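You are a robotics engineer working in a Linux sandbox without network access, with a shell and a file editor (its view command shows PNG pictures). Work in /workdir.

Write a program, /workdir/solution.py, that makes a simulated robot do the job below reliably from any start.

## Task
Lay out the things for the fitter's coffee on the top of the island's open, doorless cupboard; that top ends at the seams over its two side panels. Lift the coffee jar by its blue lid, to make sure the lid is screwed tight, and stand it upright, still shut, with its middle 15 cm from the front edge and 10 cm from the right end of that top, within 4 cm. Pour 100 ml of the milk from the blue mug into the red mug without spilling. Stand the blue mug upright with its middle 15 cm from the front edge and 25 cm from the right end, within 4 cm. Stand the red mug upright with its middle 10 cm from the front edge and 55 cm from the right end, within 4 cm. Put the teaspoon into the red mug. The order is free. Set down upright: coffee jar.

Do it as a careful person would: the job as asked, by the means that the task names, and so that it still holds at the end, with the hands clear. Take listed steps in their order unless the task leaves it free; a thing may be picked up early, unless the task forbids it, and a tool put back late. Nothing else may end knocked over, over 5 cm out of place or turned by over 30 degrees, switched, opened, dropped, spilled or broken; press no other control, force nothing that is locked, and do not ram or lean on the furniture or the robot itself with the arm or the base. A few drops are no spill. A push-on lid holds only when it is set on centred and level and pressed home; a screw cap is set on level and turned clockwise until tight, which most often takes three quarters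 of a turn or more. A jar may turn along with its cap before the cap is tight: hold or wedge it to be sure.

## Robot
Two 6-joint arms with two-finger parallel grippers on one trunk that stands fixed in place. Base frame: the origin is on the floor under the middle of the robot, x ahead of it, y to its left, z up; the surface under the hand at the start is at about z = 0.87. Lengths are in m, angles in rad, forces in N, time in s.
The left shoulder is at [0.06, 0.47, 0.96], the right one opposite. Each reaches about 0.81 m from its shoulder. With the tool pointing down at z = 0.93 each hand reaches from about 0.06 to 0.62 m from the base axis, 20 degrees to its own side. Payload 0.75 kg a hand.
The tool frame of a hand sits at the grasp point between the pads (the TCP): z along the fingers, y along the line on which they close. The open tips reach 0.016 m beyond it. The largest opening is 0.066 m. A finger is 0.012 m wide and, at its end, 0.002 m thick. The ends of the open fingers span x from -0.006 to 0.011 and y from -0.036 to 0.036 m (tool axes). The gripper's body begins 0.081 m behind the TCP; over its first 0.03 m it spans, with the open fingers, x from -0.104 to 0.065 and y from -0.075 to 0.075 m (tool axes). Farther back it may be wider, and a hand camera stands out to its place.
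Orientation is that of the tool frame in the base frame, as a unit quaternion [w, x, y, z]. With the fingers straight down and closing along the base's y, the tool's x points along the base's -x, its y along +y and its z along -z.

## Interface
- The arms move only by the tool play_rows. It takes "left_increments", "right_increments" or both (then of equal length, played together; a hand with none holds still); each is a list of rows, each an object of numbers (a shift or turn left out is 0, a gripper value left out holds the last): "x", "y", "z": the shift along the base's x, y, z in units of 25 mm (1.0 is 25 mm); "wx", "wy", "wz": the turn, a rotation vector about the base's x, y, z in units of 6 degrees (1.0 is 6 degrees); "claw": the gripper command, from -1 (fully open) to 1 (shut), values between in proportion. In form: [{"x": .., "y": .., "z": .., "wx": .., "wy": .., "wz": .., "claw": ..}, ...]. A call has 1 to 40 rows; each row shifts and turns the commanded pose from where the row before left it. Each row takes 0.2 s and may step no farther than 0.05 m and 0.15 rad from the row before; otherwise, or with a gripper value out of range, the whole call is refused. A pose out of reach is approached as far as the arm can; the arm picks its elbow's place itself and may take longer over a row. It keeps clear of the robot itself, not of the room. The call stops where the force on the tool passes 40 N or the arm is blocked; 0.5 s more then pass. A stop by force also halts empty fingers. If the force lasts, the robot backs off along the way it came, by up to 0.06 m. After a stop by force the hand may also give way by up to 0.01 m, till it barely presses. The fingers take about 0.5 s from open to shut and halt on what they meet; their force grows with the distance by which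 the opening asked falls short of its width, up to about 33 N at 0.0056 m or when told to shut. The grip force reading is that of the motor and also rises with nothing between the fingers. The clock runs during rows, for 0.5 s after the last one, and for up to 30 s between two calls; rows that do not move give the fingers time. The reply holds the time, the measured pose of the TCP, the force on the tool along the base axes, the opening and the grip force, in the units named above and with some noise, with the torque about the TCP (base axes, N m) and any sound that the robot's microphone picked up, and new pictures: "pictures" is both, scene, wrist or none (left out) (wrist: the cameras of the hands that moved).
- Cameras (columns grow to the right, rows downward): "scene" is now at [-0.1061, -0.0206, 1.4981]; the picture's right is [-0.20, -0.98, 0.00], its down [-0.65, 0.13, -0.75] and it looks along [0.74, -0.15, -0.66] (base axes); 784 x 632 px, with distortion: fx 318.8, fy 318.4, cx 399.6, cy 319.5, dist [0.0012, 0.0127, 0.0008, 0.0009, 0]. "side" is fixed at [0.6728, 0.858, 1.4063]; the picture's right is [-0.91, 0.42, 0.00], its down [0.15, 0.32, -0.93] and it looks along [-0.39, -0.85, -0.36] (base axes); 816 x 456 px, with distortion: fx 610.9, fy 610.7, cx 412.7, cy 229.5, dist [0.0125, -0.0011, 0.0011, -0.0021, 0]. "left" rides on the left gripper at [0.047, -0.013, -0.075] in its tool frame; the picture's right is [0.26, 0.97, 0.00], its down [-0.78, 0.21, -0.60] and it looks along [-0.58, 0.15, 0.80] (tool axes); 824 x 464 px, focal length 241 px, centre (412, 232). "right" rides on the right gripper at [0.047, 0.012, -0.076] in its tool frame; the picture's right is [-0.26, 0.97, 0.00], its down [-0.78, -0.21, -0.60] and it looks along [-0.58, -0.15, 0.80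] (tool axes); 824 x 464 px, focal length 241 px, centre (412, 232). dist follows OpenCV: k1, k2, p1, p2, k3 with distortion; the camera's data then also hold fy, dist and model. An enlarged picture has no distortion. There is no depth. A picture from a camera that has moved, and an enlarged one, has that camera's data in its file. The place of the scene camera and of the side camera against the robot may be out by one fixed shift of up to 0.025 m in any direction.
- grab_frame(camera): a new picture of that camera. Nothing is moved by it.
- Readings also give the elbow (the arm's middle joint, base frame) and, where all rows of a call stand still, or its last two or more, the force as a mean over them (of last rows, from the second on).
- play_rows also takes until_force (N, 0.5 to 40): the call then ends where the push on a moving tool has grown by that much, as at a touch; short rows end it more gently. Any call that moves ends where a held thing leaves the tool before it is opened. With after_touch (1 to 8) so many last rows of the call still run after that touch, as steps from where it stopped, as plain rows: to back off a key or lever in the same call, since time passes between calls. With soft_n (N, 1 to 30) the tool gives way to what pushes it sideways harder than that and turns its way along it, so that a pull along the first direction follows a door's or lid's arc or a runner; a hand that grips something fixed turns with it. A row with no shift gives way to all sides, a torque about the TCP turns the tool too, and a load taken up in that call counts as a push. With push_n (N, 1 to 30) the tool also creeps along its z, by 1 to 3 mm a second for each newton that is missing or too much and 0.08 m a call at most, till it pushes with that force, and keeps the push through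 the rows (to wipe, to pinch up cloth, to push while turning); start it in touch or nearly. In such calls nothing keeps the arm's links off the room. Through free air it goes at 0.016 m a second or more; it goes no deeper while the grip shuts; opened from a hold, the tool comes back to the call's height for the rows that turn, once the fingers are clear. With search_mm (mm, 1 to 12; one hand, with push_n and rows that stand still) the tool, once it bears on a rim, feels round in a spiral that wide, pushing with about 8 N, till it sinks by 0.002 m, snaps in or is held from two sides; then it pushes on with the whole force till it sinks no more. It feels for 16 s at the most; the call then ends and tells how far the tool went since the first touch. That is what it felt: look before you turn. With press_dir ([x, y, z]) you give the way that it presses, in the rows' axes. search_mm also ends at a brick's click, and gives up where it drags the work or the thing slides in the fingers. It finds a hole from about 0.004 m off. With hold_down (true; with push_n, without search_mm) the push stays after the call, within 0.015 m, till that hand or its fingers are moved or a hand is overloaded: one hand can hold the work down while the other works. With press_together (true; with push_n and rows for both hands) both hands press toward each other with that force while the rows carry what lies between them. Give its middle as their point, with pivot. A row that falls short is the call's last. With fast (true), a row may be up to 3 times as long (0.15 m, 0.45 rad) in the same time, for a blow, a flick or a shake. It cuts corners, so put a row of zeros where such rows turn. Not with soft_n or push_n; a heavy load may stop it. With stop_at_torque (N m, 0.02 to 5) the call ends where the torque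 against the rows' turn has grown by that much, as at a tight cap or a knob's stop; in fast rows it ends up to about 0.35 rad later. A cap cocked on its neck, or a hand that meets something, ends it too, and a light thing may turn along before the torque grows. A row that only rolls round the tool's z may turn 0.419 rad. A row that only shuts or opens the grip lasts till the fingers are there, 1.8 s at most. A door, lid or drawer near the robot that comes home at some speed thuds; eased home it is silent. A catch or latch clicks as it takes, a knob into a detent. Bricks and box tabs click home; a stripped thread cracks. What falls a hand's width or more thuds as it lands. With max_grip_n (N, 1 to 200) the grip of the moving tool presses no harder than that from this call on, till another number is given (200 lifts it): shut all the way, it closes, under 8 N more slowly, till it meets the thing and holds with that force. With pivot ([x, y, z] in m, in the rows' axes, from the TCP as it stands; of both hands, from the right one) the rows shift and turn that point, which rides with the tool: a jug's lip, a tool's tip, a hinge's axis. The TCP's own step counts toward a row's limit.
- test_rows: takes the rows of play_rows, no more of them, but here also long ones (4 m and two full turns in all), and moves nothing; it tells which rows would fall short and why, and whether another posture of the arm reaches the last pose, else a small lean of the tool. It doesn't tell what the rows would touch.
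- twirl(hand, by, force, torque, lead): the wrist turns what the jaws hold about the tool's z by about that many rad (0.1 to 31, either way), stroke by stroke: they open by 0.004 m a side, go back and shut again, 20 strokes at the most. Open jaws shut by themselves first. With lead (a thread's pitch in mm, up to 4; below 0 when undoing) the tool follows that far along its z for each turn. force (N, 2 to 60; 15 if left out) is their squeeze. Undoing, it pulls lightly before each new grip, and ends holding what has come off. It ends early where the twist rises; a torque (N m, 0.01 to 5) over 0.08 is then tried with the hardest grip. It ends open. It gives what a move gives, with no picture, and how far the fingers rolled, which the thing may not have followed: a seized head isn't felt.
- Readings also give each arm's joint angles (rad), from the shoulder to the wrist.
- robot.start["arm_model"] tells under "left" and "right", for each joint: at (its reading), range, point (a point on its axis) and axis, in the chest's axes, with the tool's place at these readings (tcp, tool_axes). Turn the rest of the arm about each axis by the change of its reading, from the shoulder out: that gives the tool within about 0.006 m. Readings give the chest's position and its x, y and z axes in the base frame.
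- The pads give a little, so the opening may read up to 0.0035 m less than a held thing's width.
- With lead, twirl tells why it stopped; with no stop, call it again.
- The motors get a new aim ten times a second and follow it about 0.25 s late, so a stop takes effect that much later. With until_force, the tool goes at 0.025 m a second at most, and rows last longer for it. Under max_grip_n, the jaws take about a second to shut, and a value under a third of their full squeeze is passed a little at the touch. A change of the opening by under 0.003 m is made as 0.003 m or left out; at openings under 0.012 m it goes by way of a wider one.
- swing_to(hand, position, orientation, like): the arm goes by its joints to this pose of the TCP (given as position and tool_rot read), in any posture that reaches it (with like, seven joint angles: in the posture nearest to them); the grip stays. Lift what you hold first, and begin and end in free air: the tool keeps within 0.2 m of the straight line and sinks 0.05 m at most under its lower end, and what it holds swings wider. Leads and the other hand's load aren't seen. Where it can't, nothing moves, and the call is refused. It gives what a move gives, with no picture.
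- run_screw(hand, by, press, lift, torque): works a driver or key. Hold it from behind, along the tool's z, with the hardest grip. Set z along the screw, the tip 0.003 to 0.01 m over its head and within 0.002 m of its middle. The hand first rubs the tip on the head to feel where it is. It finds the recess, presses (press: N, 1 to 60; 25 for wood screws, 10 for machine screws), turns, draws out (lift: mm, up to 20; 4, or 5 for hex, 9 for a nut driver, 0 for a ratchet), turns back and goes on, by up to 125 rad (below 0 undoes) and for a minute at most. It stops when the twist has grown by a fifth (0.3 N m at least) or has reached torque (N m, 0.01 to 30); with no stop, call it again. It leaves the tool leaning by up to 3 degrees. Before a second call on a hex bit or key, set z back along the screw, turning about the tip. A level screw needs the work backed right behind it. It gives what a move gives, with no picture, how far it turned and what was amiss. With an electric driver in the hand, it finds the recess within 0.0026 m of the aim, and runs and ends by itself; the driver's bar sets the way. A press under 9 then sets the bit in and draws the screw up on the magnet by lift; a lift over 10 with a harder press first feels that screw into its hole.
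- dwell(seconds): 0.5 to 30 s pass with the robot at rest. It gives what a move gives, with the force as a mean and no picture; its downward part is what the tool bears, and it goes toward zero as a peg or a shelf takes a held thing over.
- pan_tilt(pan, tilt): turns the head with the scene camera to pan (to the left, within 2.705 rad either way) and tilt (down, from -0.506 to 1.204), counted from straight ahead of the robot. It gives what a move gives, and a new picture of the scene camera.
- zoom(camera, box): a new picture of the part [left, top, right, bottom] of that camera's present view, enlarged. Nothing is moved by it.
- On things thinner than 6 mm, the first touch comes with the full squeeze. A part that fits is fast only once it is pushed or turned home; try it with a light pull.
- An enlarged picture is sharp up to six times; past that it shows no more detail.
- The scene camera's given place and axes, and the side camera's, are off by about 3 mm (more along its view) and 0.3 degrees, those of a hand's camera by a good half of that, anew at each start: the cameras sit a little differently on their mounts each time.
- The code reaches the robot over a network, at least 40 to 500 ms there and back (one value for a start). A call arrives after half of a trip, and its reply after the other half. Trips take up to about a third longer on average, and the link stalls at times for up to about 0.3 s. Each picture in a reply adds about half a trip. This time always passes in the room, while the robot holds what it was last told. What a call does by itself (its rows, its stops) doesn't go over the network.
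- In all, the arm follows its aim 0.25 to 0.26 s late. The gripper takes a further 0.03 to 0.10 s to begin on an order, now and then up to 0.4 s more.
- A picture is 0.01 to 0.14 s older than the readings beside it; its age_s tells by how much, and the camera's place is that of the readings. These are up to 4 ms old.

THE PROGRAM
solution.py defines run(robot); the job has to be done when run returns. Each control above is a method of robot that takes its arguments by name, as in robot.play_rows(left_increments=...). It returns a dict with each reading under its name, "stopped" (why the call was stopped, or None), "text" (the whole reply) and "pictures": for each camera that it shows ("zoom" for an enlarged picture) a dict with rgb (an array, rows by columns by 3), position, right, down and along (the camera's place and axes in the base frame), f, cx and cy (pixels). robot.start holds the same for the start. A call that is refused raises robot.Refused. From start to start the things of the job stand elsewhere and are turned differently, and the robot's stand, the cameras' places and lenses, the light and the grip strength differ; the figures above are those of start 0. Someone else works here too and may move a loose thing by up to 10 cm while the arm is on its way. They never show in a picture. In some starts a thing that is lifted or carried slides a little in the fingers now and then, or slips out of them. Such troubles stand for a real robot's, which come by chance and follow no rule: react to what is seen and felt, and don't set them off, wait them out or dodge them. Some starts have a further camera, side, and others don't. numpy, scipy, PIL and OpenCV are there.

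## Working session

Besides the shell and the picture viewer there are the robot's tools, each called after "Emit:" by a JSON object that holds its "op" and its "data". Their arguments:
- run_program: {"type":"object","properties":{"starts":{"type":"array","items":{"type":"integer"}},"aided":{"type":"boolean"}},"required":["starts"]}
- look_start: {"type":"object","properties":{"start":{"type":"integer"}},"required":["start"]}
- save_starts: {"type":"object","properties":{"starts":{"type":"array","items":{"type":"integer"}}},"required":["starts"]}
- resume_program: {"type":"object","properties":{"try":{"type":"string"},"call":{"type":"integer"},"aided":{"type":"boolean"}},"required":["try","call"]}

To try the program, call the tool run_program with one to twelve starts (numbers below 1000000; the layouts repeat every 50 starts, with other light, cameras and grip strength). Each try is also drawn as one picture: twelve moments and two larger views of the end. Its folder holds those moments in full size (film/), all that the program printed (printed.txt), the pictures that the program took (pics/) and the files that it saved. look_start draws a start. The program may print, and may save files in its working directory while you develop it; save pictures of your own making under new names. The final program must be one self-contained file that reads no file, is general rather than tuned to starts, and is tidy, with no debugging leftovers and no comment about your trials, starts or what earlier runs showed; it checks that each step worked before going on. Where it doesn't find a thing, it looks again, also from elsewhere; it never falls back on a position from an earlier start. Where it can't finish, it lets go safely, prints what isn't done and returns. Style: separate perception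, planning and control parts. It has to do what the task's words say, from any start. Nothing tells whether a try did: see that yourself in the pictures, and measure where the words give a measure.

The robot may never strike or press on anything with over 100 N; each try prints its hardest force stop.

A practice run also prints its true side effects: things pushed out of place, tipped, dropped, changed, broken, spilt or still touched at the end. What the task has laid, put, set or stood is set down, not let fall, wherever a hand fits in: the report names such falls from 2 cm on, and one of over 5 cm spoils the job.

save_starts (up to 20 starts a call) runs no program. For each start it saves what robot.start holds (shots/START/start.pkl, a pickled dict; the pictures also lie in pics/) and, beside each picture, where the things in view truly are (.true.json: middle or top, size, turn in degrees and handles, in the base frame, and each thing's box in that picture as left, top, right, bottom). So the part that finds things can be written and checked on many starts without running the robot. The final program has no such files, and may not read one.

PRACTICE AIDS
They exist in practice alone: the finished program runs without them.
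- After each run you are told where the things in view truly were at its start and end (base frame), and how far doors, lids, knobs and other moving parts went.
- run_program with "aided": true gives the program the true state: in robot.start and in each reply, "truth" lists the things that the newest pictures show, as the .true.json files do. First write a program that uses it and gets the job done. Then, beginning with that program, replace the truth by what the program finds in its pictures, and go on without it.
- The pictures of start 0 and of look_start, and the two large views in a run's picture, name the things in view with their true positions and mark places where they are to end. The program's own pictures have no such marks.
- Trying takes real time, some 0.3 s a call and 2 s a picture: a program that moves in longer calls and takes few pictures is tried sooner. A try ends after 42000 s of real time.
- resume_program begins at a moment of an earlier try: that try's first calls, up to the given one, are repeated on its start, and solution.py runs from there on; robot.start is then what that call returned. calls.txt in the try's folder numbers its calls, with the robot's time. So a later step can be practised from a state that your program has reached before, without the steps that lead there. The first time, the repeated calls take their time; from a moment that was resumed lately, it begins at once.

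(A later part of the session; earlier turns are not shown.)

```bash
cd /workdir; grep -n "teaspoon Dip" runs/030_start9/log.txt | head; awk '/teaspoon Dip/{f=1} f' runs/030_start9/log.txt | cut -c1-200 | head -120
```

```text
87:[175 t316] PLAN right teaspoon Dip lean 15 az 180 end [90. 74.]
105:[217 t382] PLAN right teaspoon Dip lean 0 az 180 end [105.  74.]
123:[263 t456] PLAN left teaspoon Dip lean 30 az 180 end [240.  74.]
141:[303 t524] PLAN right teaspoon Dip lean 30 az 180 end [90. 81.]
156:[339 t592] PLAN right teaspoon Dip lean 15 az 180 end [90. 74.]
[175 t316] PLAN right teaspoon Dip lean 15 az 180 end [90. 74.]
[178 t325]  sight teaspoon 0.73 off [-13.8  -2.9   1.5] slant [-1.  -0.2  0. ] head -97
[180 t328]  sight teaspoon 0.69 off [-13.3  -2.2   1.5] slant [-1.  -0.2  0. ] head -97
[187 t338]  touch exp 12.1 went 11.7 calls 4
[188 t339]  shut w 8.2 shift [-4.5  1.3  0. ]
[189 t341]  hold 0.69 w 8.2 moved [0. 0. 0.] [0. 0. 0.]
[189 t341]   path z [ 33  83 113 117 140 182 239 231] tilt [ 0  0  5 22 39 56 72 75]
[190 t346]  hold 0.69 w 8.2 moved [0. 0. 0.] [0. 0. 0.]
[193 t348]  sight red 0.54 off [-12.2  -3.5  -3.2] slant [-1.  -0.2  0. ] head 40
[197 t351]  sight red 0.51 off [-12.7  -3.8  -3. ] slant [-0.9 -0.2  0. ] head 40
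[203 t358]   move right [ 0.4 -1.5 -5.4] [-0.   0.3  2. ] [0.2 0.4 3.3] [ 0.1 -2.4 -6.4] [-0.9 -0.1 -5.3]
[204 t358]  HELD fit 0.17 swing [ -0.3 -16.5  -2. ] tilt 57 true 77
[204 t358] PRINT While putting the spoon into the red mug: the spoon's bowl can't be seen under the fingers.
[204 t358] RECOVER [(None, False, 0.0655), ('teaspoon', True, 0.0082)] fit 0.51
[205 t358]   path z [210 255 209 172 141 115  93  65  20] tilt [73 74 64 51 38 24  9  0  0]
[206 t364]  locate False 0.75 off [-12.7  -3.8  -3. ] slant [-0.9 -0.2  0. ] tilt 0.4
[212 t370]  touch exp 0.0 went 2.7 calls 5
[217 t382] survey coffee[148 100]-0 red[ 84 544]40 blue[151 258]-90 teaspoon[126 409]19
[217 t382] PLAN right teaspoon Dip lean 0 az 180 end [105.  74.]
[220 t390]  sight teaspoon 0.75 off [-15.7  -4.    1.5] slant [-1.  -0.2  0. ] head 21
[223 t394]  sight teaspoon 0.72 off [-16.3  -4.3   1.5] slant [-1.  -0.2  0. ] head 21
[232 t405]  touch exp 13.2 went 15.2 calls 5
[233 t407]  shut w 7.8 shift [ 0.1 -0.3  0. ]
[234 t409]  hold 0.72 w 7.8 moved [0. 0. 0.] [0. 0. 0.]
[234 t409]   path z [ 33  93 120 138 167 208 261 216] tilt [ 0  0 10 27 43 58 73 74]
[235 t416]  hold 0.72 w 2.0 moved [0. 0. 0.] [0. 0. 0.]
[238 t418]  sight red 0.31 off [-12.8  -1.7  -2.7] slant [-0.7 -0.   0. ] head 40
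[242 t422]   move right [ 0.8 -0.7  1.8] [ 1.7 -0.1  2.2] [-2.1  0.8 -3.2] [-1.8  0.6 -0.7]
[243 t422]  sight red 0.30 off [-12.9  -2.2  -3. ] slant [-0.5  0.   0. ] head 40
[246 t424]  HELD fit 0.19 swing [0. 0. 0.] tilt 74 true 97
[246 t424] PRINT While putting the spoon into the red mug: the spoon's bowl can't be seen under the fingers.
[246 t424] RECOVER [(None, False, 0.0655), ('teaspoon', True, 0.002)] fit 0.30
[247 t424]   path z [215 260 206 165 137 122  86  36] tilt [73 73 57 41 23  5  0  0]
[248 t433]  locate False 0.75 off [-12.9  -2.2  -3. ] slant [-0.5  0.   0. ] tilt 1.3
[258 t444]  touch exp 0.0 went 16.1 calls 9
[263 t456] survey coffee[148 100]-0 red[ 84 544]40 blue[151 258]-90 teaspoon[135 396]8
[263 t456] PLAN left teaspoon Dip lean 30 az 180 end [240.  74.]
[266 t465]  sight teaspoon 0.67 off [-19.9  -0.8   0.8] slant [ 1.  -0.2  0.1] head 10
[267 t471]    force left [-7. 33. -4.] elbow 0.74
[269 t472]  sight teaspoon 0.65 off [-22.4  -0.7   0.8] slant [ 1.  -0.2  0.1] head 11
[274 t478]  touch exp 11.2 went 9.7 calls 3
[275 t480]  shut w 7.8 shift [-0.8 -1.4  0. ]
[276 t482]  hold 0.65 w 7.8 moved [0. 0. 0.] [0. 0. 0.]
[276 t482]   path z [ 18  43  77 120 173 235 301 251 201] tilt [ 0 13 26 40 52 65 76 75 74]
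[277 t488]  hold 0.65 w 1.6 moved [0. 0. 0.] [0. 0. 0.]
[280 t489] PRINT While looking past the spoon: the red mug is not where it was seen.
[282 t491] PRINT While looking past the spoon: the red mug is not where it was seen.
[284 t493] PRINT While looking past the spoon: the red mug is not where it was seen.
[287 t496] PRINT While putting the spoon into the red mug: the red mug is not where it was seen.
[287 t496] RECOVER [('teaspoon', True, 0.0016), (None, False, 0.0659)] fit 0.00
[288 t496]   path z [216 261 207 170 153 155 125  72  20] tilt [74 74 57 40 24  8  4  2  0]
[289 t502]  locate False 0.71 off [-13.9   1.1   0.8] slant [ 1.  -0.2  0.1] tilt 0.6
[298 t512]  touch exp 0.0 went 11.0 calls 8
[303 t524] survey coffee[148 100]-0 red[ 84 544]40 blue[151 258]-90 teaspoon[114 462]18
[303 t524] PLAN right teaspoon Dip lean 30 az 180 end [90. 81.]
[306 t532]  sight teaspoon 0.59 off [-14.1  -2.4   1.5] slant [-1.  -0.2  0. ] head 20
[309 t539]  sight teaspoon 0.64 off [-18.1  -3.7   1.5] slant [-1.  -0.2  0. ] head 20
[314 t546]  touch exp 10.6 went 9.1 calls 3
[315 t548]  shut w 7.8 shift [ 1.9 -2.6  0.2]
[316 t549]  hold 0.64 w 2.0 moved [0. 0. 0.] [0. 0. 0.]
[316 t549]   path z [ 33  83 119 133 157 194 246 234] tilt [ 0  0  7 29 50 70 86 86]
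[317 t558]  hold 0.64 w 2.0 moved [0. 0. 0.] [0. 0. 0.]
[320 t559]  sight red 0.17 off [-12.1  -4.4  -2.7] slant [-1.  -0.1  0. ] head 40
[322 t561] PRINT While putting the spoon into the red mug: the red mug is not where it was seen.
[322 t561] RECOVER [(None, False, 0.0659), ('teaspoon', True, 0.002)] fit 0.16
[323 t561]   path z [218 201 160 128 101  76  49] tilt [84 81 68 52 35 17  0]
[324 t569]  locate False 0.71 off [-12.1  -4.4  -2.7] slant [-1.  -0.1  0. ] tilt 1.3
[334 t580]  touch exp 0.0 went 14.4 calls 9
[339 t592] survey coffee[148 100]-0 red[ 84 544]40 blue[151 258]-90 teaspoon[126 400]29
[339 t592] PLAN right teaspoon Dip lean 15 az 180 end [90. 74.]
[342 t600]  sight teaspoon 0.74 off [-15.7  -4.1   1.5] slant [-1.  -0.2  0. ] head 32
[344 t606]  sight teaspoon 0.73 off [-17.5  -4.9   1.5] slant [-1.  -0.2  0. ] head 32
[351 t614]  touch exp 14.0 went 15.0 calls 4
[352 t616]  shut w 8.2 shift [ 3.7 -1.3  0.1]
[353 t618]   move right [-2.8  0.4 -6.2]
[353 t618]  hold 0.73 w 8.2 moved [0. 0. 0.] [0. 0. 0.]
[353 t618]   path z [ 28  61  88 117 149 186 229 246 201] tilt [ 0  9 22 35 48 60 71 76 74]
[354 t624]  hold 0.73 w 8.2 moved [0. 0. 0.] [0. 0. 0.]
[357 t625]  sight red 0.52 off [-12.1  -3.5  -3. ] slant [-1.  -0.2  0. ] head 40
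[361 t628]  sight red 0.52 off [-12.7  -3.5  -3.1] slant [-0.9 -0.3  0. ] head 40
[364 t631]  HELD fit 0.40 swing [0. 0. 0.] tilt 74 true 74
[366 t633]   path z [193 171 149 126 104  82] tilt [73 73 73 73 73 73]
[367 t637]  hold 0.52 w 8.2 moved [0. 0. 0.] [0. 0. 0.]
[374 t654]  sight red 0.82 off [-13.4   1.2   0.7] slant [ 0.8 -0.1  0.1] head 45
[375 t660]  standing 70 1.00
[375 t660]  standing 70 0.80
[376 t660] survey coffee[148 100]-0 red[ 84 544]40 blue[151 258]-90 teaspoon[ 84 544]75
[376 t660] PRINT The coffee things are laid out.
```

```bash
cd /workdir; cat dev/src/b_see.py
```

```text
# ======================================================================================
# Perception
# ======================================================================================

# Corners of the open finger on the side of +y, in the tool frame: four at each of four sections.
FINGER = np.array([[x, 0.0331 + y, z] for z, xs, ys in (
    (0.016, (-0.0017, 0.0082), (0.0, 0.0021)),
    (-0.020, (-0.0146, 0.0150), (0.0035, 0.0190)),
    (-0.045, (-0.024, 0.023), (0.008, 0.040)),
    (-0.065, (-0.030, 0.018), (0.012, 0.050))) for x in xs for y in ys])


class View:
    """A picture with its camera."""

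    def __init__(self, picture):
        self.rgb = np.asarray(picture["rgb"], np.float32)
        self.size = np.array(self.rgb.shape[1::-1])
        u, _, vt = np.linalg.svd(np.c_[picture["right"], picture["down"], picture["along"]])
        self.camera = pose(picture["position"], u @ vt)
        self.focal = np.array([picture["f"], picture.get("fy", picture["f"])])
        self.centre = np.array([picture["cx"], picture["cy"]]) - 0.5
        self.distortion = picture.get("dist")
        self.hidden = np.zeros(self.rgb.shape[:2], np.float32)
        self.tints = {}

    def project(self, points):
        local = (points - place(self.camera)) @ axes_of(self.camera)
        flat = local[..., :2] / np.maximum(local[..., 2:], np.maximum(norm(local[..., None, :2]) / 7, 1e-3))
        if self.distortion is not None:
            k1, k2, p1, p2, k3 = self.distortion
            x, y = flat[..., 0], flat[..., 1]
            r = np.minimum(x * x + y * y, 4)
            gain = 1 + k1 * r + k2 * r ** 2 + k3 * r ** 3
            flat = np.stack([x * gain + 2 * p1 * x * y + p2 * (r + 2 * x * x),
                             y * gain + p1 * (r + 2 * y * y) + 2 * p2 * x * y], -1)
        return flat * self.focal + self.centre

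    def scale(self, point):
        """Pixels to the metre at that point."""
        return self.focal[0] / max(0.02, (point - place(self.camera)) @ self.camera[:3, 2])

    def box(self, points):
        """The part of the picture that holds these points, as zoom takes it."""
        pixels = self.project(np.reshape(points, (-1, 3)))
        low = np.clip(pixels.min(0), 0, self.size - 40)
        return [int(v) for v in np.r_[low, np.clip(pixels.max(0), low + 40, self.size)]]

    @staticmethod
    def sample(image, pixels, outside=0.0):
        rows = pixels.astype(np.float32).reshape(-1, pixels.shape[-2], 2)
        values = cv2.remap(image, rows, None, cv2.INTER_LINEAR, borderValue=(outside,) * 3)
        return values.reshape(pixels.shape[:-1] + image.shape[2:])

    def shows(self, pixels):
        inside = np.all((pixels > 3) & (pixels < self.size - 4), -1)
        return inside & (self.sample(self.hidden, pixels) < 0.5)

    def silhouette(self, points, margin=0):
        """The mask of a convex shape, given by points that lie close enough to follow it out of the picture."""
        mask = np.zeros(self.hidden.shape, np.float32)
        points = np.reshape(points, (-1, 3))
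        points = points[unit(points - place(self.camera)) @ self.camera[:3, 2] > 0.15]
        if len(points):
            hull = cv2.convexHull(np.round(self.project(points)).astype(np.int32))
            cv2.fillConvexPoly(mask, hull, 1)
            cv2.polylines(mask, [hull], True, 1, max(1, 2 * int(np.ceil(margin))))
        return mask

    def hide(self, points, margin=0):
        self.hidden = np.maximum(self.hidden, self.silhouette(points, margin))

    def tint(self, colour):
        if colour not in self.tints:
            r, g, b = np.moveaxis(cv2.GaussianBlur(self.rgb, (0, 0), 0.8), 2, 0)
            self.tints[colour] = (b - r if colour == "blue" else r - 2 * g + 0.6 * b) / (r + g + b + 40)
        return self.tints[colour]

    def painted(self, colour):
        """1 where the picture has that colour, 0 where not."""
        return np.clip((self.tint(colour) - (0.06 if colour == "blue" else 0.10)) / 0.08, 0, 1)


def find_mount(view, mount):
    """Where a hand's camera truly sits in the tool frame, from the outline of the open fingers."""
    grey, position = view.rgb.mean(2), place(mount).copy()

    def pixels_from(camera, points):
        view.camera = pose(camera, axes_of(mount))
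        return view.project(points)

    for reach in (14, 10, 6, 4, 3, 3):
        points, normals = [], []
        for corners in (FINGER[:8], FINGER[:8] * [1, -1, 1]):
            pixels = pixels_from(position, corners)
            hull = cv2.convexHull(pixels.astype(np.float32), returnPoints=False)[:, 0]
            for i, j in np.sort(np.c_[hull, np.roll(hull, -1)]):
                side = pixels[j] - pixels[i]
                if i < 4 and norm(side) > 9:
                    normal = unit([side[1], -side[0]])
                    shares = np.linspace(0.2, 0.8, 10) if j < 4 else np.linspace(0.06, 0.5, 10)
                    points += list(corners[i] + shares[:, None] * (corners[j] - corners[i]))
                    normals += [normal * np.sign(normal @ (pixels[i] - pixels.mean(0)))] * 10
        points, normals = np.array(points), np.array(normals)
        pixels, steps = pixels_from(position, points), np.arange(-reach - 2, reach + 2.1, 0.5)
        profile = view.sample(grey, pixels[:, None] + steps[:, None] * normals[:, None])
        rise = ndimage.gaussian_filter1d(profile, 1.5, axis=1, order=1) * (abs(steps) <= reach)
        offsets = peak_centre(rise, steps, steps[np.argmax(rise / (profile + 10), 1)], 2.1)
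        slopes = np.stack([((pixels_from(position + 1e-5 * e, points) - pixels) * normals).sum(1) / 1e-5
                           for e in np.eye(3)], 1)
        position = position + robust_step(slopes, offsets, np.clip(rise.max(1) / 8, 0, 1), 0.15 * reach,
                                          place(mount) - position, np.full(3, 0.003))
    return pose(position, axes_of(mount))


def peak_centre(strength, steps, near, width):
    strength = strength * (abs(steps - near[:, None]) <= width)
    strength = np.maximum(strength - 0.5 * strength.max(1, keepdims=True), 0)
    return (strength * steps).sum(1) / (strength.sum(1) + 1e-9)


def robust_step(slopes, offsets, weights, tolerance, prior, prior_sd):
    """Least squares that disregards offsets much farther off than the tolerance."""
    step = np.zeros(slopes.shape[1])
    for k in range(8):
        w = weights / (1 + ((offsets - slopes @ step) / (tolerance * (1 + 3 * 0.5 ** k))) ** 2) ** 2
        step = np.linalg.solve(slopes.T @ (w[:, None] * slopes) + np.diag(prior_sd ** -2.0),
                               slopes.T @ (w * offsets) + prior * prior_sd ** -2.0)
    return step


# ---- The top -------------------------------------------------------------------------

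def find_top(view):
    """The top's pose from its front edge and the brown edges of its side panels, or None."""
    step = 0.002
    xs, ys = np.arange(0.10, 0.56, step), np.arange(-0.62, 0.46, step)
    width, panel = round(TOP_WIDTH / step), round(PANEL / step)

    def front_edge(yaw):
        """The board's face is a band a little darker than the top, with the dark opening below it."""
        frame = pose(TABLE * Z, about(Z, yaw))
        flat = view.sample(view.rgb, view.project(carried(frame, grid(xs, ys))))
        rise = ndimage.gaussian_filter1d(np.log(flat.sum(2) + 30), 0.8, axis=0, order=1)
        rise = ndimage.uniform_filter1d(np.clip(rise, -0.3, 0.3), width, axis=1)
        edge = (rise[:-5] + 0.7 * rise[5:])[:-70].max(1)
        return edge.max(), np.argmax(edge) + 5, frame, flat

    plainness, front, frame, flat = max(map(front_edge, deg(np.arange(-6, 6.1, 0.5))), key=lambda e: e[0])
    band = flat[front + 4:front + 60]
    brown = np.median((band[..., 0] - band[..., 1]) / (band.sum(2) + 30), 0)
    strip = ndimage.uniform_filter1d(brown, panel)
    half, rights = panel // 2 + 1, np.arange(2 * panel, len(ys) - width - 2 * panel)
    right = (np.minimum(strip[rights - half], strip[rights + half])
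             - np.maximum(strip[rights - half - panel], strip[rights + half + panel]))
    left = strip[rights + width - half] - strip[rights + width - half - panel]
    score = np.minimum(right, 0.025) + 0.5 * np.clip(left, 0, 0.015)
    if plainness < 0.06 or score.max() < 0.01:
        return None
    return frame @ pose((xs[front], ys[rights[np.argmax(score)]], 0))


# ---- Mugs and lid --------------------------------------------------------------------

def skin(kind):
    return np.vstack([circle(*ring) for ring in kind.profile])


def around(name, p, margin):
    """Points that span a thing and some room round it."""
    return np.vstack([carried(p, circle(radius + margin, h)[::12] + x * X)
                      for x, radius, height in KINDS[name].posts for h in (-0.3 * margin, height + 0.3 * margin)])


def head_of(name):
    """The middle of a thing's upper face, in its own frame."""
    return Z * KINDS[name].profile[-1][1] if name != SPOON else Z * 0.008


def search_round(view, kind, feet):
    """The few feet, of those given, at which an upright thing of this kind best explains the colours."""
    (_, low), (_, high) = kind.profile[0], kind.profile[-1]
    radius = max(r for r, _ in kind.profile)
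    toward = place(view.camera) - feet
    facing = np.arctan2(toward[:, 1], toward[:, 0])[:, None]
    side = np.arccos(np.clip(radius / norm(toward[:, :2]), 0, 0.95))[:, None]
    paint = view.painted(kind.colour)

    def share(*rings):
        pixels = view.project(feet[:, None] + np.concatenate([circle(*r) for r in rings], 1))
        shown = view.shows(pixels)
        return (view.sample(paint, pixels) * shown).sum(1) / (shown.sum(1) + 3)

    wall, whole = facing + side * np.linspace(-0.8, 0.8, 7), facing + deg(np.arange(0, 360, 30))
    heights = low + (high - low) * np.array([0.15, 0.4, 0.65, 0.85])
    inside = [(radius - 0.002, h, wall) for h in heights]
    outside = [(radius + 0.008, h, facing + side * np.array([-1, 1])) for h in heights]
    outside += [(radius + 0.004, low - 0.005, wall), (radius + 0.008, high, np.pi + wall)]
    (outside if kind.lip else inside).append((radius - 0.011, high, whole))
    return best_few(feet, share(*inside) - share(*outside), 0.2, 0.03)


def search_near(view, kind, guess, within):
    """The few feet near a guess at which the thing's outline best meets the edges of its colour."""
    points, normals = outline(view, kind, guess)
    scale = view.scale(carried(guess, kind.profile[-1][1] * Z))
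    slope = np.gradient(cv2.GaussianBlur(view.tint(kind.colour), (0, 0), 1.0))[::-1]
    slack = cv2.getStructuringElement(cv2.MORPH_ELLIPSE, (2 * int(0.0018 * scale) + 1,) * 2)
    steps = np.arange(-within, within + 0.001, 0.003)
    shifts = np.vstack([grid(steps, steps, z).reshape(-1, 3) for z in np.arange(-0.015, 0.016, 0.005)])
    angles, score = np.round(np.arctan2(normals[:, 1], normals[:, 0]) / deg(20)) * deg(20), 0
    for angle in np.unique(angles):
        fall = -slope[0] * np.cos(angle) - slope[1] * np.sin(angle)
        aslant = abs(slope[1] * np.cos(angle) - slope[0] * np.sin(angle))
        edge = np.clip((fall - 2 * aslant - 0.003) / 0.006, 0, 1) * (1 - view.hidden)
        pixels = view.project(points[angles == angle] + shifts[:, None])
        score += view.sample(cv2.dilate(edge.astype(np.float32), slack), pixels).sum(1)
    return best_few(place(guess) + shifts, score / len(points), 0.1, 0.012)


def best_few(feet, score, least, apart):
    found = []
    while len(found) < 4 and score.max() > least:
        found.append(feet[np.argmax(score)])
        score[norm(feet - found[-1]) < apart] = 0
    return found


def best_fit(view, kind, feet, tilt_sd, height_sd):
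    """The best fitting pose of a thing that stands near one of these feet, and how well it fits."""
    best = (None, 0.0)
    for foot in feet:
        best = max(best, fit_round(view, kind, pose(foot), tilt_sd, height_sd), key=lambda fit: fit[1])
        if best[1] > 0.6:
            break
    return best


def spaced(view, loop, count):
    """Points evenly spread in the picture along a closed loop, with their outward normals there."""
    loop = np.vstack([loop, loop[:1]])
    pixels = view.project(loop)
    sides = np.diff(pixels, axis=0)
    lengths = norm(sides) + 1e-9
    reached = np.r_[0, np.cumsum(lengths)]
    wanted = (np.arange(count) + 0.5) / count * reached[-1]
    i = np.clip(np.searchsorted(reached, wanted) - 1, 0, len(lengths) - 1)
    points = loop[i] + ((wanted - reached[i]) / lengths[i])[:, None] * (loop[i + 1] - loop[i])
    normals = np.c_[sides[i, 1], -sides[i, 0]] / lengths[i, None]
    return points, normals * np.sign(np.sum(normals * (view.project(points) - pixels.mean(0))))


def outline(view, kind, p):
    """Points where the thing's colour ends, with normals that point out of the colour."""
    surface = carried(p, skin(kind))
    hull = cv2.convexHull(view.project(surface).astype(np.float32), returnPoints=False)[:, 0]
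    points, normals = spaced(view, surface[hull], 160)
    if kind.lip and (place(view.camera) - place(p)) @ p[:3, 2] > kind.lip[1] + 0.02:
        lip, outward = spaced(view, carried(p, circle(*kind.lip)), 80)
        points, normals = np.vstack([points, lip]), np.vstack([normals, -outward])
    return points, normals


def colour_edges(view, colour, pixels, normals, reach):
    """How far along each normal the colour ends, and how plainly."""
    steps = np.arange(-reach - 2, reach + 2.1, 0.5)
    rays = pixels[:, None] + steps[:, None] * normals[:, None]
    beside = 1.5 * np.c_[-normals[:, 1], normals[:, 0]][:, None]
    tint, rgb = (sum(view.sample(image, rays + k * beside) for k in (-1, 0, 1)) / 3
                 for image in (view.tint(colour), view.rgb))
    fall = -2 * ndimage.gaussian_filter1d(tint, 2, axis=1, order=1)
    best = np.argmax(fall * np.exp(-0.5 * (steps / (0.8 * reach)) ** 2) * (abs(steps) <= reach), 1)
    strength = fall[np.arange(len(best)), best]
    change = norm(ndimage.gaussian_filter1d(rgb, 1.5, axis=1, order=1))
    return peak_centre(change, steps, steps[best], 1.6), (strength > 0.008) * np.clip(strength / 0.025, 0, 1)


def fit_round(view, kind, guess, tilt_sd=0.1, height_sd=0.03):
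    """The pose that lays the outline on the picture's edges, and the share of it that fits."""
    p, middle = guess, Z * (kind.profile[0][1] + kind.profile[-1][1]) / 2
    for reach in (0.015, 0.012, 0.008, 0.006, 0.005, 0.003, 0.002, 0.002, 0.0012, 0.0012):
        centre = carried(p, middle)
        points, normals = outline(view, kind, p)
        pixels, scale = view.project(points), view.scale(centre)
        offsets, weights = colour_edges(view, kind.colour, pixels, normals, np.clip(reach * scale, 2.5, 90))
        shown = view.shows(pixels)
        motions = list(np.eye(3)) + [np.cross(p[:3, k], points - centre) for k in (0, 1)]
        slopes = np.stack([((view.project(points + 1e-5 * m) - pixels) * normals).sum(1) / 1e-5
                           for m in motions], 1)
        prior = np.r_[carried(guess, middle) - centre, np.cross(p[:3, 2], guess[:3, 2]) @ p[:3, :2]]
        tolerance = max(0.2 * reach * scale, 0.3)
        step = robust_step(slopes, offsets, weights * shown / (4 * tolerance) ** 2, tolerance, prior,
                           np.array([0.03, 0.03, height_sd, tilt_sd, tilt_sd]))
        p = shifted(turned(p, spin(p[:3, :2] @ step[3:]), centre), step[:3])
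    fits = shown & (weights > 0.2) & (abs(offsets - slopes @ step) < max(0.0006 * scale, 0.7))
    return p, fits.sum() / max(shown.sum(), 0.7 * len(shown))


def fit_held(view, kind, expected):
    """Like fit_round, for a thing that may have slid down in the fingers."""
    best = (expected, 0.0)
    for slide in (0, 0.01, 0.02, 0.03):
        best = max(best, fit_round(view, kind, shifted(expected, -slide * Z), 0.1, 0.02), key=lambda fit: fit[1])
        if best[1] > 0.6:
            break
    return best


def lookalike_at(view, name, p, world):
    """Whether another thing of the same colour fills the part of the picture where this one would be."""
    pixel = view.project(carried(p, [head_of(name)]))
    return any(view.sample(view.silhouette(carried(q, skin(KINDS[other]))), pixel)[0] > 0.5
               for other, q in world.without(name).things.items()
               if KINDS[name].colour and KINDS[other].colour == KINDS[name].colour)


def handle_votes(view, name, p):
    """For every 5 degrees of heading, how well a handle pointing that way suits the picture."""
    kind = KINDS[name]
    frames = p @ pose(axes=about(Z, deg(np.arange(0, 360, 5.0)) - heading(p)))
    loop = np.vstack([HANDLE, HANDLE + 0.004 * unit(HANDLE - (0.045, 0, 0.055))])
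    pixels = view.project(carried(frames, loop))
    body = view.silhouette(carried(p, skin(kind)), 0.001 * view.scale(place(p)))
    clear = view.sample(body, pixels) < 0.5
    votes = clear * (1.5 * view.sample(view.painted(kind.colour), pixels) - 0.5)
    # Against its own mug a handle shows only by its shading.
    light = cv2.GaussianBlur(np.log(view.rgb.sum(2) + 30), (0, 0), 1.0)
    on, left, right = (view.sample(light, view.project(carried(frames, loop + y * Y)))
                       for y in (0, 0.010, -0.010))
    in_front = ~clear & (frames[:, :3, 0] @ (place(view.camera) - place(p)) > 0)[:, None]
    votes += in_front * (0.6 * np.clip((on - np.maximum(left, right)) / 0.15, 0, 1) - 0.15)
    return (votes * view.shows(pixels)).sum(1)


def with_handle(p, votes):
    best = deg(5.0 * np.argmax(ndimage.gaussian_filter1d(votes, 1, mode="wrap")))
    return p @ pose(axes=about(Z, best - heading(p)))


def seen_through_mouth(view, p, points):
    """The pixels of points in or over a mug, and whether the picture shows them."""
    eye, pixels = carried(np.linalg.inv(p), place(view.camera)), view.project(carried(p, points))
    at_mouth = points + (eye - points) * (MUG_HEIGHT - points[..., 2:]) / (eye[2] - points[..., 2:])
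    clear = (norm(at_mouth[..., :2]) < bore(MUG_HEIGHT) - 0.0012) | (points[..., 2] > MUG_HEIGHT)
    return pixels, clear & view.shows(pixels)


def far_wall(view, p):
    """The inside of a mug's far wall, unrolled: the rows' heights, the light, and what is in view."""
    eye = carried(np.linalg.inv(p), place(view.camera))
    heights = np.arange(0.08, 0.003, -0.00025)[:, None]
    wall = circle(bore(heights), heights, np.arctan2(-eye[1], -eye[0]) + deg(np.arange(-70, 71.0)))
    pixels, shown = seen_through_mouth(view, p, wall)
    light = np.log(view.sample(view.rgb, pixels).mean(2) + 5)
    return heights[:, 0], ndimage.gaussian_filter1d(light, 2, axis=0), shown


def milk_level_from_afar(view, p):
    """The height at which the dark wall turns into the lighter milk, and how plain that is."""
    heights, light, shown = far_wall(view, p)
    shown = ndimage.minimum_filter1d(shown, 9, axis=0)
    rise = (np.clip(np.gradient(light, axis=0) / 0.02, -1, 1) * shown).sum(1) / (shown.sum(1) + 20)
    plainness = rise - 0.5 * ndimage.median_filter(rise, 41, mode="nearest")
    return heights[np.argmax(plainness)], plainness.max()


def milk_level_from_above(view, p):
    """The height of the milk by the dark band just over it, and how plain that is."""
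    (heights, light, shown), k = far_wall(view, p), 24
    shown = shown[:-2 * k] & shown[2 * k:]
    darker = np.clip(np.minimum(light[:-2 * k], light[2 * k:]) - light[k:-k], -0.2, 0.3) / 0.15
    plainness = (darker * shown).sum(1) / (shown.sum(1) + 20)
    return heights[k + np.argmax(plainness)] - 0.0015, plainness.max()


# ---- The spoon -----------------------------------------------------------------------

def spoon_part(first, last):
    """Points on a stretch of the spoon and just beside it, with weights that sum to 1 and to -1."""
    xs = np.arange(first, last, 0.002)
    half, height = (np.interp(xs, SPOON_LINES[:, 0], SPOON_LINES[:, k]) for k in (1, 2))
    end = SPOON_LINES[-1, 0] * np.sign(first)
    on = np.vstack([xyz(xs, k * np.maximum(half - 0.001, 0), height) for k in (-1, -0.5, 0, 0.5, 1)])
    beside = np.vstack([xyz(xs, k * (half + gap), height) for k in (-1, 1) for gap in (0.003, 0.006)]
                       + [xyz(k * end, np.linspace(-0.003, 0.003, 8), 0.005) for k in (1.04, 1.08)])
    return np.vstack([on, beside]), np.r_[np.full(len(on), 1 / len(on)), np.full(len(beside), -1 / len(beside))]


SPOON_PARTS = (spoon_part(-0.068, 0.023), spoon_part(0.026, 0.069))


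def together(matches):
    """A match that is good only if every part matches."""
    return np.prod(np.maximum(matches, 0), 0) ** (1 / len(matches))


def metal(view, scale, valid):
    """1 where the picture has the sharp lights and darks of polished steel, 0 on plain wood."""
    light, shrink = np.log(view.rgb.sum(2) + 30), min(1.0, 500 / scale)
    small, share = (cv2.resize(image, None, fx=shrink, fy=shrink, interpolation=cv2.INTER_AREA)
                    for image in (light, valid))
    share = (share > 0.99) + 1e-4
    nearby = np.divide(*(ndimage.gaussian_filter(image, 0.02 * scale * shrink) for image in (small * share, share)))
    wood = ndimage.median_filter(np.where(share > 1, small, nearby), max(5, int(0.05 * scale * shrink)))
    contrast = abs(cv2.GaussianBlur(light, (0, 0), 0.6) - cv2.resize(wood, tuple(view.size)))
    size = 2 * int(0.0015 * scale + 0.5) + 1
    contrast = cv2.morphologyEx(np.clip((contrast - 0.1) / 0.3, 0, 1), cv2.MORPH_CLOSE, np.ones((size, size)))
    return (contrast * valid + 0.15 * (1 - valid)).astype(np.float32)


def find_spoon(view, world, near=None, within=0.03):
    """The spoon lying on the top, anywhere or near a pose, and how well it fits."""
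    board = grid(np.linspace(0.003, TOP_DEPTH - 0.01, 30), np.linspace(-0.1, TOP_WIDTH - 0.004, 70))
    valid = view.silhouette(carried(world.top, board)) * (1 - view.hidden)
    for name, p in world.without(SPOON).things.items():
        for x, radius, height in KINDS[name].posts:
            post = np.vstack([circle(radius + 0.002, h) for h in np.linspace(0, height, 6)]) + x * X
            valid *= 1 - view.silhouette(carried(p, post))
    image = metal(view, view.scale(place(near) if near is not None else carried(world.top, (0.1, 0.3, 0))), valid)

    def search_round_about(p, reach):
        parts = [part for part in SPOON_PARTS if view.sample(valid, view.project(carried(p, part[0]))).mean() > 0.6]
        return match_spoon(view, image, parts or SPOON_PARTS, p, np.arange(-20, 21, 4.0), (-reach, reach), (-reach, reach))

    p, fit = search_round_about(near, within) if near is not None else match_spoon(
        view, image, SPOON_PARTS, world.top, np.arange(0, 360, 4.0), (-0.02, TOP_DEPTH - 0.035), (-0.05, TOP_WIDTH + 0.05))
    # Shadows blur the shape; the bowl is the end with more steel on it.
    either_way = p @ pose(axes=about(Z, np.array([0, np.pi])))
    bowls = view.project(carried(either_way, SPOON_PARTS[1][0][SPOON_PARTS[1][1] > 0]))
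    if view.sample(valid, bowls).mean(1).min() > 0.8 and np.diff(view.sample(image, bowls).mean(1))[0] > 0.12:
        p, fit = search_round_about(either_way[1], 0.012)
    return slid_to_handle_end(view, image, valid, p), fit


def slid_to_handle_end(view, image, valid, p):
    """A slanting view leaves the spoon's place along its length vague, but for where its handle ends."""
    slides = np.arange(-0.03, 0.04, 0.0005)
    pixels = view.project(carried(p, grid(SPOON_LINES[0, 0] + slides, np.linspace(-0.003, 0.003, 7), 0.004)))
    steel, shown = view.sample(image, pixels).mean(1), view.sample(valid, pixels).min(1)
    ahead = ndimage.uniform_filter1d(steel, 11, origin=-5)
    behind = np.r_[0, np.maximum.accumulate(ndimage.uniform_filter1d(steel, 5, origin=2))[:-1]]
    plainness = (ahead - behind) * ndimage.minimum_filter1d(shown, 17)
    return p @ pose(slides[np.argmax(plainness)] * X) if plainness.max() > 0.3 else p


def match_spoon(view, image, parts, frame, yaws, x_range, y_range):
    """The best pose among these turns (in degrees) and shifts of a frame, and how well it fits."""
    step, reach = 0.002, 42
    xs, ys = (np.arange(low - reach * step, high + reach * step, step) for low, high in (x_range, y_range))
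    flat = view.sample(image, view.project(carried(frame, grid(xs, ys, 0.008))))

    def part_match(yaw, points, weights):
        cells = np.round((points @ about(Z, yaw).T)[:, :2] / step).astype(int) + reach
        template = np.zeros((2 * reach + 1,) * 2, np.float32)
        np.add.at(template, tuple(cells.T), weights)
        return cv2.matchTemplate(flat, template, cv2.TM_CCORR)

    best = (-1.0, None)
    for yaw in deg(yaws):
        match = together([part_match(yaw, *part) for part in parts])
        i, j = np.unravel_index(np.argmax(match), match.shape)
        if match[i, j] > best[0]:
            best = (match[i, j], frame @ pose((xs[i + reach], ys[j + reach], 0), about(Z, yaw)))
    return refine_spoon(view, image, parts, best[1])


def refine_spoon(view, image, parts, start):
    image = cv2.GaussianBlur(image, (0, 0), max(0.5, 0.0008 * view.scale(place(start))))

    def posed(v):
        return start @ pose((v[0], v[1], 0), about(Z, v[2] / 0.07))

    def misfit(v):
        return -together([view.sample(image, view.project(carried(posed(v), points))) @ weights
                          for points, weights in parts])

    result = optimize.minimize(misfit, np.zeros(3), method="Nelder-Mead", options=dict(
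        initial_simplex=np.vstack([np.zeros(3), 0.002 * np.eye(3)]), xatol=1e-4, fatol=1e-4))
    return posed(result.x), -result.fun


def swung_spoons(p):
    """The poses that a spoon may have come to by swinging and sliding in the pinch."""
    pinch = carried(p, SPOON_PINCH)
    return np.array([shifted(turned(p, about(p[:3, 2], sideways) @ about(p[:3, 1], down), pinch), out * p[:3, 0])
                     for down in deg(np.arange(-16, 35, 1.5)) for sideways in deg([-2, 0, 2]) for out in (0, 0.008)])


def find_held_spoon(before, view, poses):
    """The pose that best suits the edges which stayed put when the hand moved, and how well it does."""
    slopes = [np.stack(np.gradient(cv2.GaussianBlur(np.log(v.rgb.sum(2) + 60), (0, 0), 0.9)), -1) for v in (before, view)]
    alike = (unit(slopes[0] + 1e-9) * unit(slopes[1] + 1e-9)).sum(-1) ** 4
    steady = np.clip((np.minimum(*map(norm, slopes)) * alike - 0.012) / 0.012, 0, 1).astype(np.float32)
    scale = view.scale(place(poses[0]))
    patch = np.ones((2 * int(0.0015 * scale) + 1,) * 2)
    view.hidden = cv2.dilate(view.hidden, patch)
    steady = cv2.morphologyEx(cv2.GaussianBlur(steady * (1 - view.hidden), (0, 0), 1.0), cv2.MORPH_CLOSE, patch)
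    rim = view.project(carried(poses, np.vstack([SPOON_LINES[6:], SPOON_LINES[6:] * (1, -1, 1)])))
    outward, tip = rim - rim.mean(1, keepdims=True), [4, 5, 10, 11]

    def share(pixels):
        pixels = np.concatenate(pixels, 1)
        shown = view.shows(pixels)
        return (view.sample(steady, pixels) * shown).sum(1) / (shown.sum(1) + 2)

    inside = [rim - k * outward for k in (0.1, 0.3, 0.5, 0.7)]
    beside = share([rim + k * scale * unit(outward) for k in (0.002, 0.0035, 0.005)])
    # The handle is steady too; the bowl is that beyond which there is nothing more.
    reach = norm(rim[:, tip].mean(1) - view.project(carried(poses, SPOON_PINCH[None]))[:, 0])
    beyond = (share([ring[:, tip] for ring in inside]) * (reach > reach[:, None] + 0.012 * scale)).max(1)
    fits = share(inside) - 0.6 * beside - beyond
    return poses[np.argmax(fits)], fits.max()


def standing_spoon_votes(view, p):
    """For every 5 degrees of heading, how plainly a straight handle leans that way on the red mug's rim."""
    outward = circle(1, 0, deg(np.arange(0, 360, 2.5)) - heading(p))[:, None]
    slopes = deg([58, 62, 66, 71])[:, None]
    up = (np.cos(slopes) * outward + np.sin(slopes) * Z)[:, :, None]
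    points = (0.032 * outward[:, None] + MUG_HEIGHT * Z + np.linspace(-0.046, 0.034, 40)[:, None] * up).reshape(-1, 40, 3)
    pixels, shown = seen_through_mouth(view, p, points)
    scale = view.scale(carried(p, MUG_HEIGHT * Z))
    shown &= spatial.cKDTree(view.project(outline(view, KINDS[RED], p)[0])).query(pixels)[0] > 0.006 * scale
    across = unit(pixels[:, -1] - pixels[:, 0])[:, ::-1] * (scale, -scale)
    strips = pixels[:, :, None] + np.arange(-0.006, 0.0061, 0.0006)[:, None] * across[:, None, None]
    light = view.sample(cv2.GaussianBlur(np.log(view.rgb.sum(2) + 30), (0, 0), 1.0), strips)
    # In each of eight stretches the handle has two edges that run along it, one of either sign.
    rise = np.median(np.diff(light, axis=2).reshape(len(points), 8, 5, -1), 2)
    edges = np.clip(np.minimum(rise.max(2), -rise.min(2)) / 0.05 - 0.5, 0, 1)
    shown = shown.reshape(-1, 8, 5).all(2)
    return ((edges * shown).sum(1) / np.maximum(shown.sum(1), 5)).reshape(72, -1).max(1)
```

```bash
cd /workdir; for f in runs/02[2-9]*/log.txt runs/030*/log.txt; do awk -v f=$(basename $(dirname $f)) '/PLAN/{if(s)print f, s; s=""; on=($0~/teaspoon/); if(on) s=$4" "$6" lean"$8} on&&/shut w/{s=s" shut "$5} on&&/touch exp/&&s!~/shut/{s=s" ["$5"/"$7"]"} on&&/ hold /{s=s" "$6} on&&/PRINT While/{s=s" !"} END{if(s)print f, s}' $f; done
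```

```text
022_start0 right Put lean15 [9.8/9.3] shut 7.7 7.7 7.7
022_start0 right Dip lean0 [11.3/12.8] shut 8.0 8.0 8.0 8.0
022_start10 right Dip lean0 [12.5/13.0] shut 7.6 7.6 7.6 7.6
022_start14 left Dip lean15 !
022_start14 left Dip lean30 [10.9/6.5] shut 1.2 !
022_start14 left Dip lean15 [11.9/9.6] shut 1.4 !
022_start14 left Dip lean30 [9.7/5.6] shut 7.9 7.8 7.8 7.8
022_start17 right Dip lean0 [10.5/11.2] shut 8.2 8.2 8.2 8.2
022_start2 right Dip lean0 !
022_start2 right Dip lean0 [10.9/11.8] shut 7.9 7.9 !
022_start2 right Put lean15 [11.0/11.5] shut 1.8 !
022_start2 right Dip lean0 [9.8/10.7] shut 8.1 8.1 8.1 !
022_start2 right Dip lean15 [10.9/11.2] shut 8.1 8.1 !
022_start2 right Dip lean15 [11.8/12.1] shut 7.9 7.9 !
022_start2 right Dip lean15 [11.6/12.0] shut 6.4 6.4 6.8 6.8 !
022_start2 right Dip lean15 [10.2/9.6] shut 6.4 6.4 6.4 !
022_start9 right Dip lean15 [12.2/11.0] shut 8.2 8.2 8.2 8.2
025_start11 left Dip lean15 [12.0/13.7] shut 1.7 1.7 1.7 !
025_start11 left Dip lean15 [10.2/10.9] shut 8.2 8.2 8.2 8.2
025_start13 right Put lean15 [10.7/13.6] shut 8.1 8.1 8.1
025_start13 right Dip lean30 [12.0/11.5] shut 8.4 8.4 8.4 8.4
025_start14 right Put lean0 [12.2/17.0] shut 26.9 !
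025_start14 right Put lean0 [12.0/16.6] shut 26.3 !
025_start14 right Put lean0 [11.9/16.7] shut 26.5 !
025_start14 right Put lean0 [10.7/15.3] shut 26.2 !
025_start14 right Put lean15 [11.4/8.4] shut 5.0 5.0 4.7
025_start14 right Put lean15 [10.8/9.6] shut 7.2 7.2 7.2
025_start14 right Put lean15 [12.0/12.1] shut 7.3 7.2 7.2
025_start14 right Put lean15 [12.1/12.6] shut 7.5 1.8 1.8
025_start14 right Put lean15 [11.5/12.1] shut 7.9 7.8 7.8
025_start14 left Dip lean0 [11.5/13.4] shut 8.1 8.1 8.1 8.1 !
025_start17 right Put lean15 [12.3/12.2] shut 8.3 8.3 8.3
025_start17 right Put lean30 [11.8/10.6] shut 7.7 7.7 7.7
025_start17 left Dip lean15 [12.1/12.7] shut 8.3 8.3 8.3 8.3
025_start2 right Dip lean0 [11.0/10.3] shut 8.4 8.4 8.4 8.4
025_start9 right Dip lean15 [12.6/12.1] shut 8.2 8.2 8.2 ! ! ! ! !
026_start1 right Dip lean0 [11.5/12.8] shut 7.9 7.9 7.9 !
026_start1 right Dip lean0 [9.3/8.8] shut 8.3 8.3 8.3 !
026_start1 right Dip lean0 !
026_start1 right Dip lean15 [10.6/6.6] shut 0.0 !
026_start1 right Dip lean0 [14.8/14.1] shut 7.9 7.9 8.3 8.3
026_start11 left Dip lean15 [10.1/11.1] shut 1.7 !
026_start11 left Dip lean30 !
026_start11 left Dip lean15 [13.7/15.3] shut 1.7 ! !
026_start14 left Dip lean15 [11.0/9.6] shut 8.1 8.0 8.0 8.0
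026_start3 left Dip lean30 !
026_start3 left Dip lean30 !
026_start3 left Dip lean30 [8.5/5.3] shut 7.5 7.5 7.7 !
026_start3 left Dip lean30 [9.8/13.7] shut 0.0 !
026_start3 left Dip lean15 [10.1/13.3] shut 8.1 8.1 8.1 8.1
026_start4 right Put lean15 [13.3/13.9] shut 8.2 8.2 8.2
026_start4 left Dip lean0 [12.0/12.7] shut 8.3 8.3 8.3 8.3
026_start9 right Dip lean15 [11.6/10.7] shut 7.4 7.4 7.4 !
026_start9 right Dip lean15 [12.5/12.4] shut 8.2 8.2 8.2 !
026_start9 right Dip lean15 [9.3/9.1] shut 8.2 8.2 7.8 !
026_start9 right Dip lean15 [9.7/9.5] shut 8.2 8.2 8.2 !
026_start9 right Dip lean15 [11.4/11.2] shut 8.2 8.2 8.2 !
026_start9 right Dip lean15 [10.6/10.4] shut 8.2 8.2 8.2 !
026_start9 right Dip lean15 [10.9/10.6] shut 8.2 8.2 8.2 !
026_start9 right Dip lean15 [13.7/13.2] shut 8.2 8.2 8.2 ! ! ! ! ! ! ! ! ! ! ! ! ! ! ! ! ! ! ! ! ! ! ! ! ! ! ! ! ! ! ! ! !
027_start0 right Put lean0 [12.8/14.7] shut 6.0 6.0 6.0
027_start0 right Dip lean15 [13.1/14.2] shut 8.3 8.3 8.3 8.3
027_start11 right Put lean0 [15.7/17.6] shut 6.3 6.3 6.3
027_start11 left Dip lean30 [11.1/10.5] shut 8.0 8.0 8.0 8.0
027_start18 left Put lean15 [13.2/14.2] shut 6.3 6.3 6.3
027_start18 left Dip lean15 [11.8/10.0] shut 8.2 8.2 8.2 8.2
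027_start5 right Put lean0 [14.0/15.3] shut 6.0 6.0 6.0
027_start5 left Dip lean30 [8.6/9.8] shut 8.3 8.3 8.3 ! !
027_start5 left Dip lean30 [11.3/11.6] shut 8.3 8.5 8.0 ! !
027_start5 left Dip lean30 !
027_start5 left Dip lean15 [11.3/10.9] shut 4.0 ! ! ! ! ! !
028_start1 right Put lean30 [14.0/19.7] shut 5.4 5.4 5.4
028_start1 left Dip lean30 [14.0/5.6] shut 0.0 !
028_start1 left Put lean15 [13.3/13.5] shut 6.5 6.5 6.5
028_start1 left Dip lean15 [9.6/9.8] shut 7.9 7.9 7.9 7.9
028_start2 right Put lean0 [14.6/13.5] shut 6.2 6.4 6.2
028_start2 left Dip lean30 [10.3/6.7] shut 8.1 8.1 8.1 7.9
028_start5 right Put lean0 [13.1/14.6] shut 6.0 6.0 6.0
028_start5 left Dip lean30 [11.4/12.5] shut 8.5 8.5 8.3 8.3
028_start6 right Put lean0 [15.0/17.8] shut 6.1 6.1 6.1
028_start6 left Dip lean15 [11.4/17.1] shut 8.3 8.0 8.0 8.0
028_start7 right Put lean0 [13.4/16.7] shut 6.2 6.2 6.2
028_start7 left Dip lean30 [9.6/6.0] shut 8.0 8.0 8.0 8.0
028_start8 right Put lean15 [15.9/14.7] shut 6.0 6.0 6.0
028_start8 left Dip lean30 [9.5/7.6] shut 8.1 8.1 8.1 ! ! ! ! !
028_start8 left Dip lean15 [10.0/11.0] shut 8.1 8.1 8.1 8.1
029_start10 right Put lean0 [14.5/14.4] shut 6.1 6.1 6.1
029_start10 right Dip lean0 [11.7/13.3] shut 8.1 8.1 8.1
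029_start12 right Put lean0 [14.7/15.9] shut 6.3 6.3 5.9
029_start12 left Dip lean30 [11.4/9.2] shut 8.2 8.2 8.0
029_start13 right Put lean0 [14.3/15.3] shut 6.1 6.1 6.1
029_start13 right Put lean30 [15.1/15.3] shut 5.8 5.8 5.8
029_start13 right Dip lean15 [11.5/10.7] shut 8.1 8.1 8.1
029_start14 left Put lean15 [17.5/16.0] shut 6.1 6.1 6.1
029_start14 left Dip lean15 [9.3/9.5] shut 8.1 8.1 8.1
029_start15 left Dip lean30 [8.4/6.7] shut 8.3 8.3 8.3
029_start16 right Put lean0 [13.8/16.3] shut 6.3 6.3 6.3
029_start16 right Dip lean15 [10.6/11.7] shut 8.3 8.3 8.3
029_start19 right Put lean0 [12.2/13.4] shut 6.2 6.2 6.2
029_start19 right Dip lean0 [9.6/11.5] shut 8.1 8.1 8.1
029_start9 right Dip lean15 [11.5/10.3] shut 8.2 8.2 8.2
030_start13 right Put lean0 [14.9/15.4] shut 6.1 6.1 6.1
030_start13 right Dip lean0 [10.9/12.8] shut 8.1 8.1 8.1 8.1
030_start9 right Dip lean15 [12.1/11.7] shut 8.2 8.2 8.2 !
030_start9 right Dip lean0 [13.2/15.2] shut 7.8 7.8 2.0 !
030_start9 left Dip lean30 [11.2/9.7] shut 7.8 7.8 1.6 ! ! ! !
030_start9 right Dip lean30 [10.6/9.1] shut 7.8 2.0 2.0 !
030_start9 right Dip lean15 [14.0/15.0] shut 8.2 8.2 8.2 8.2
```

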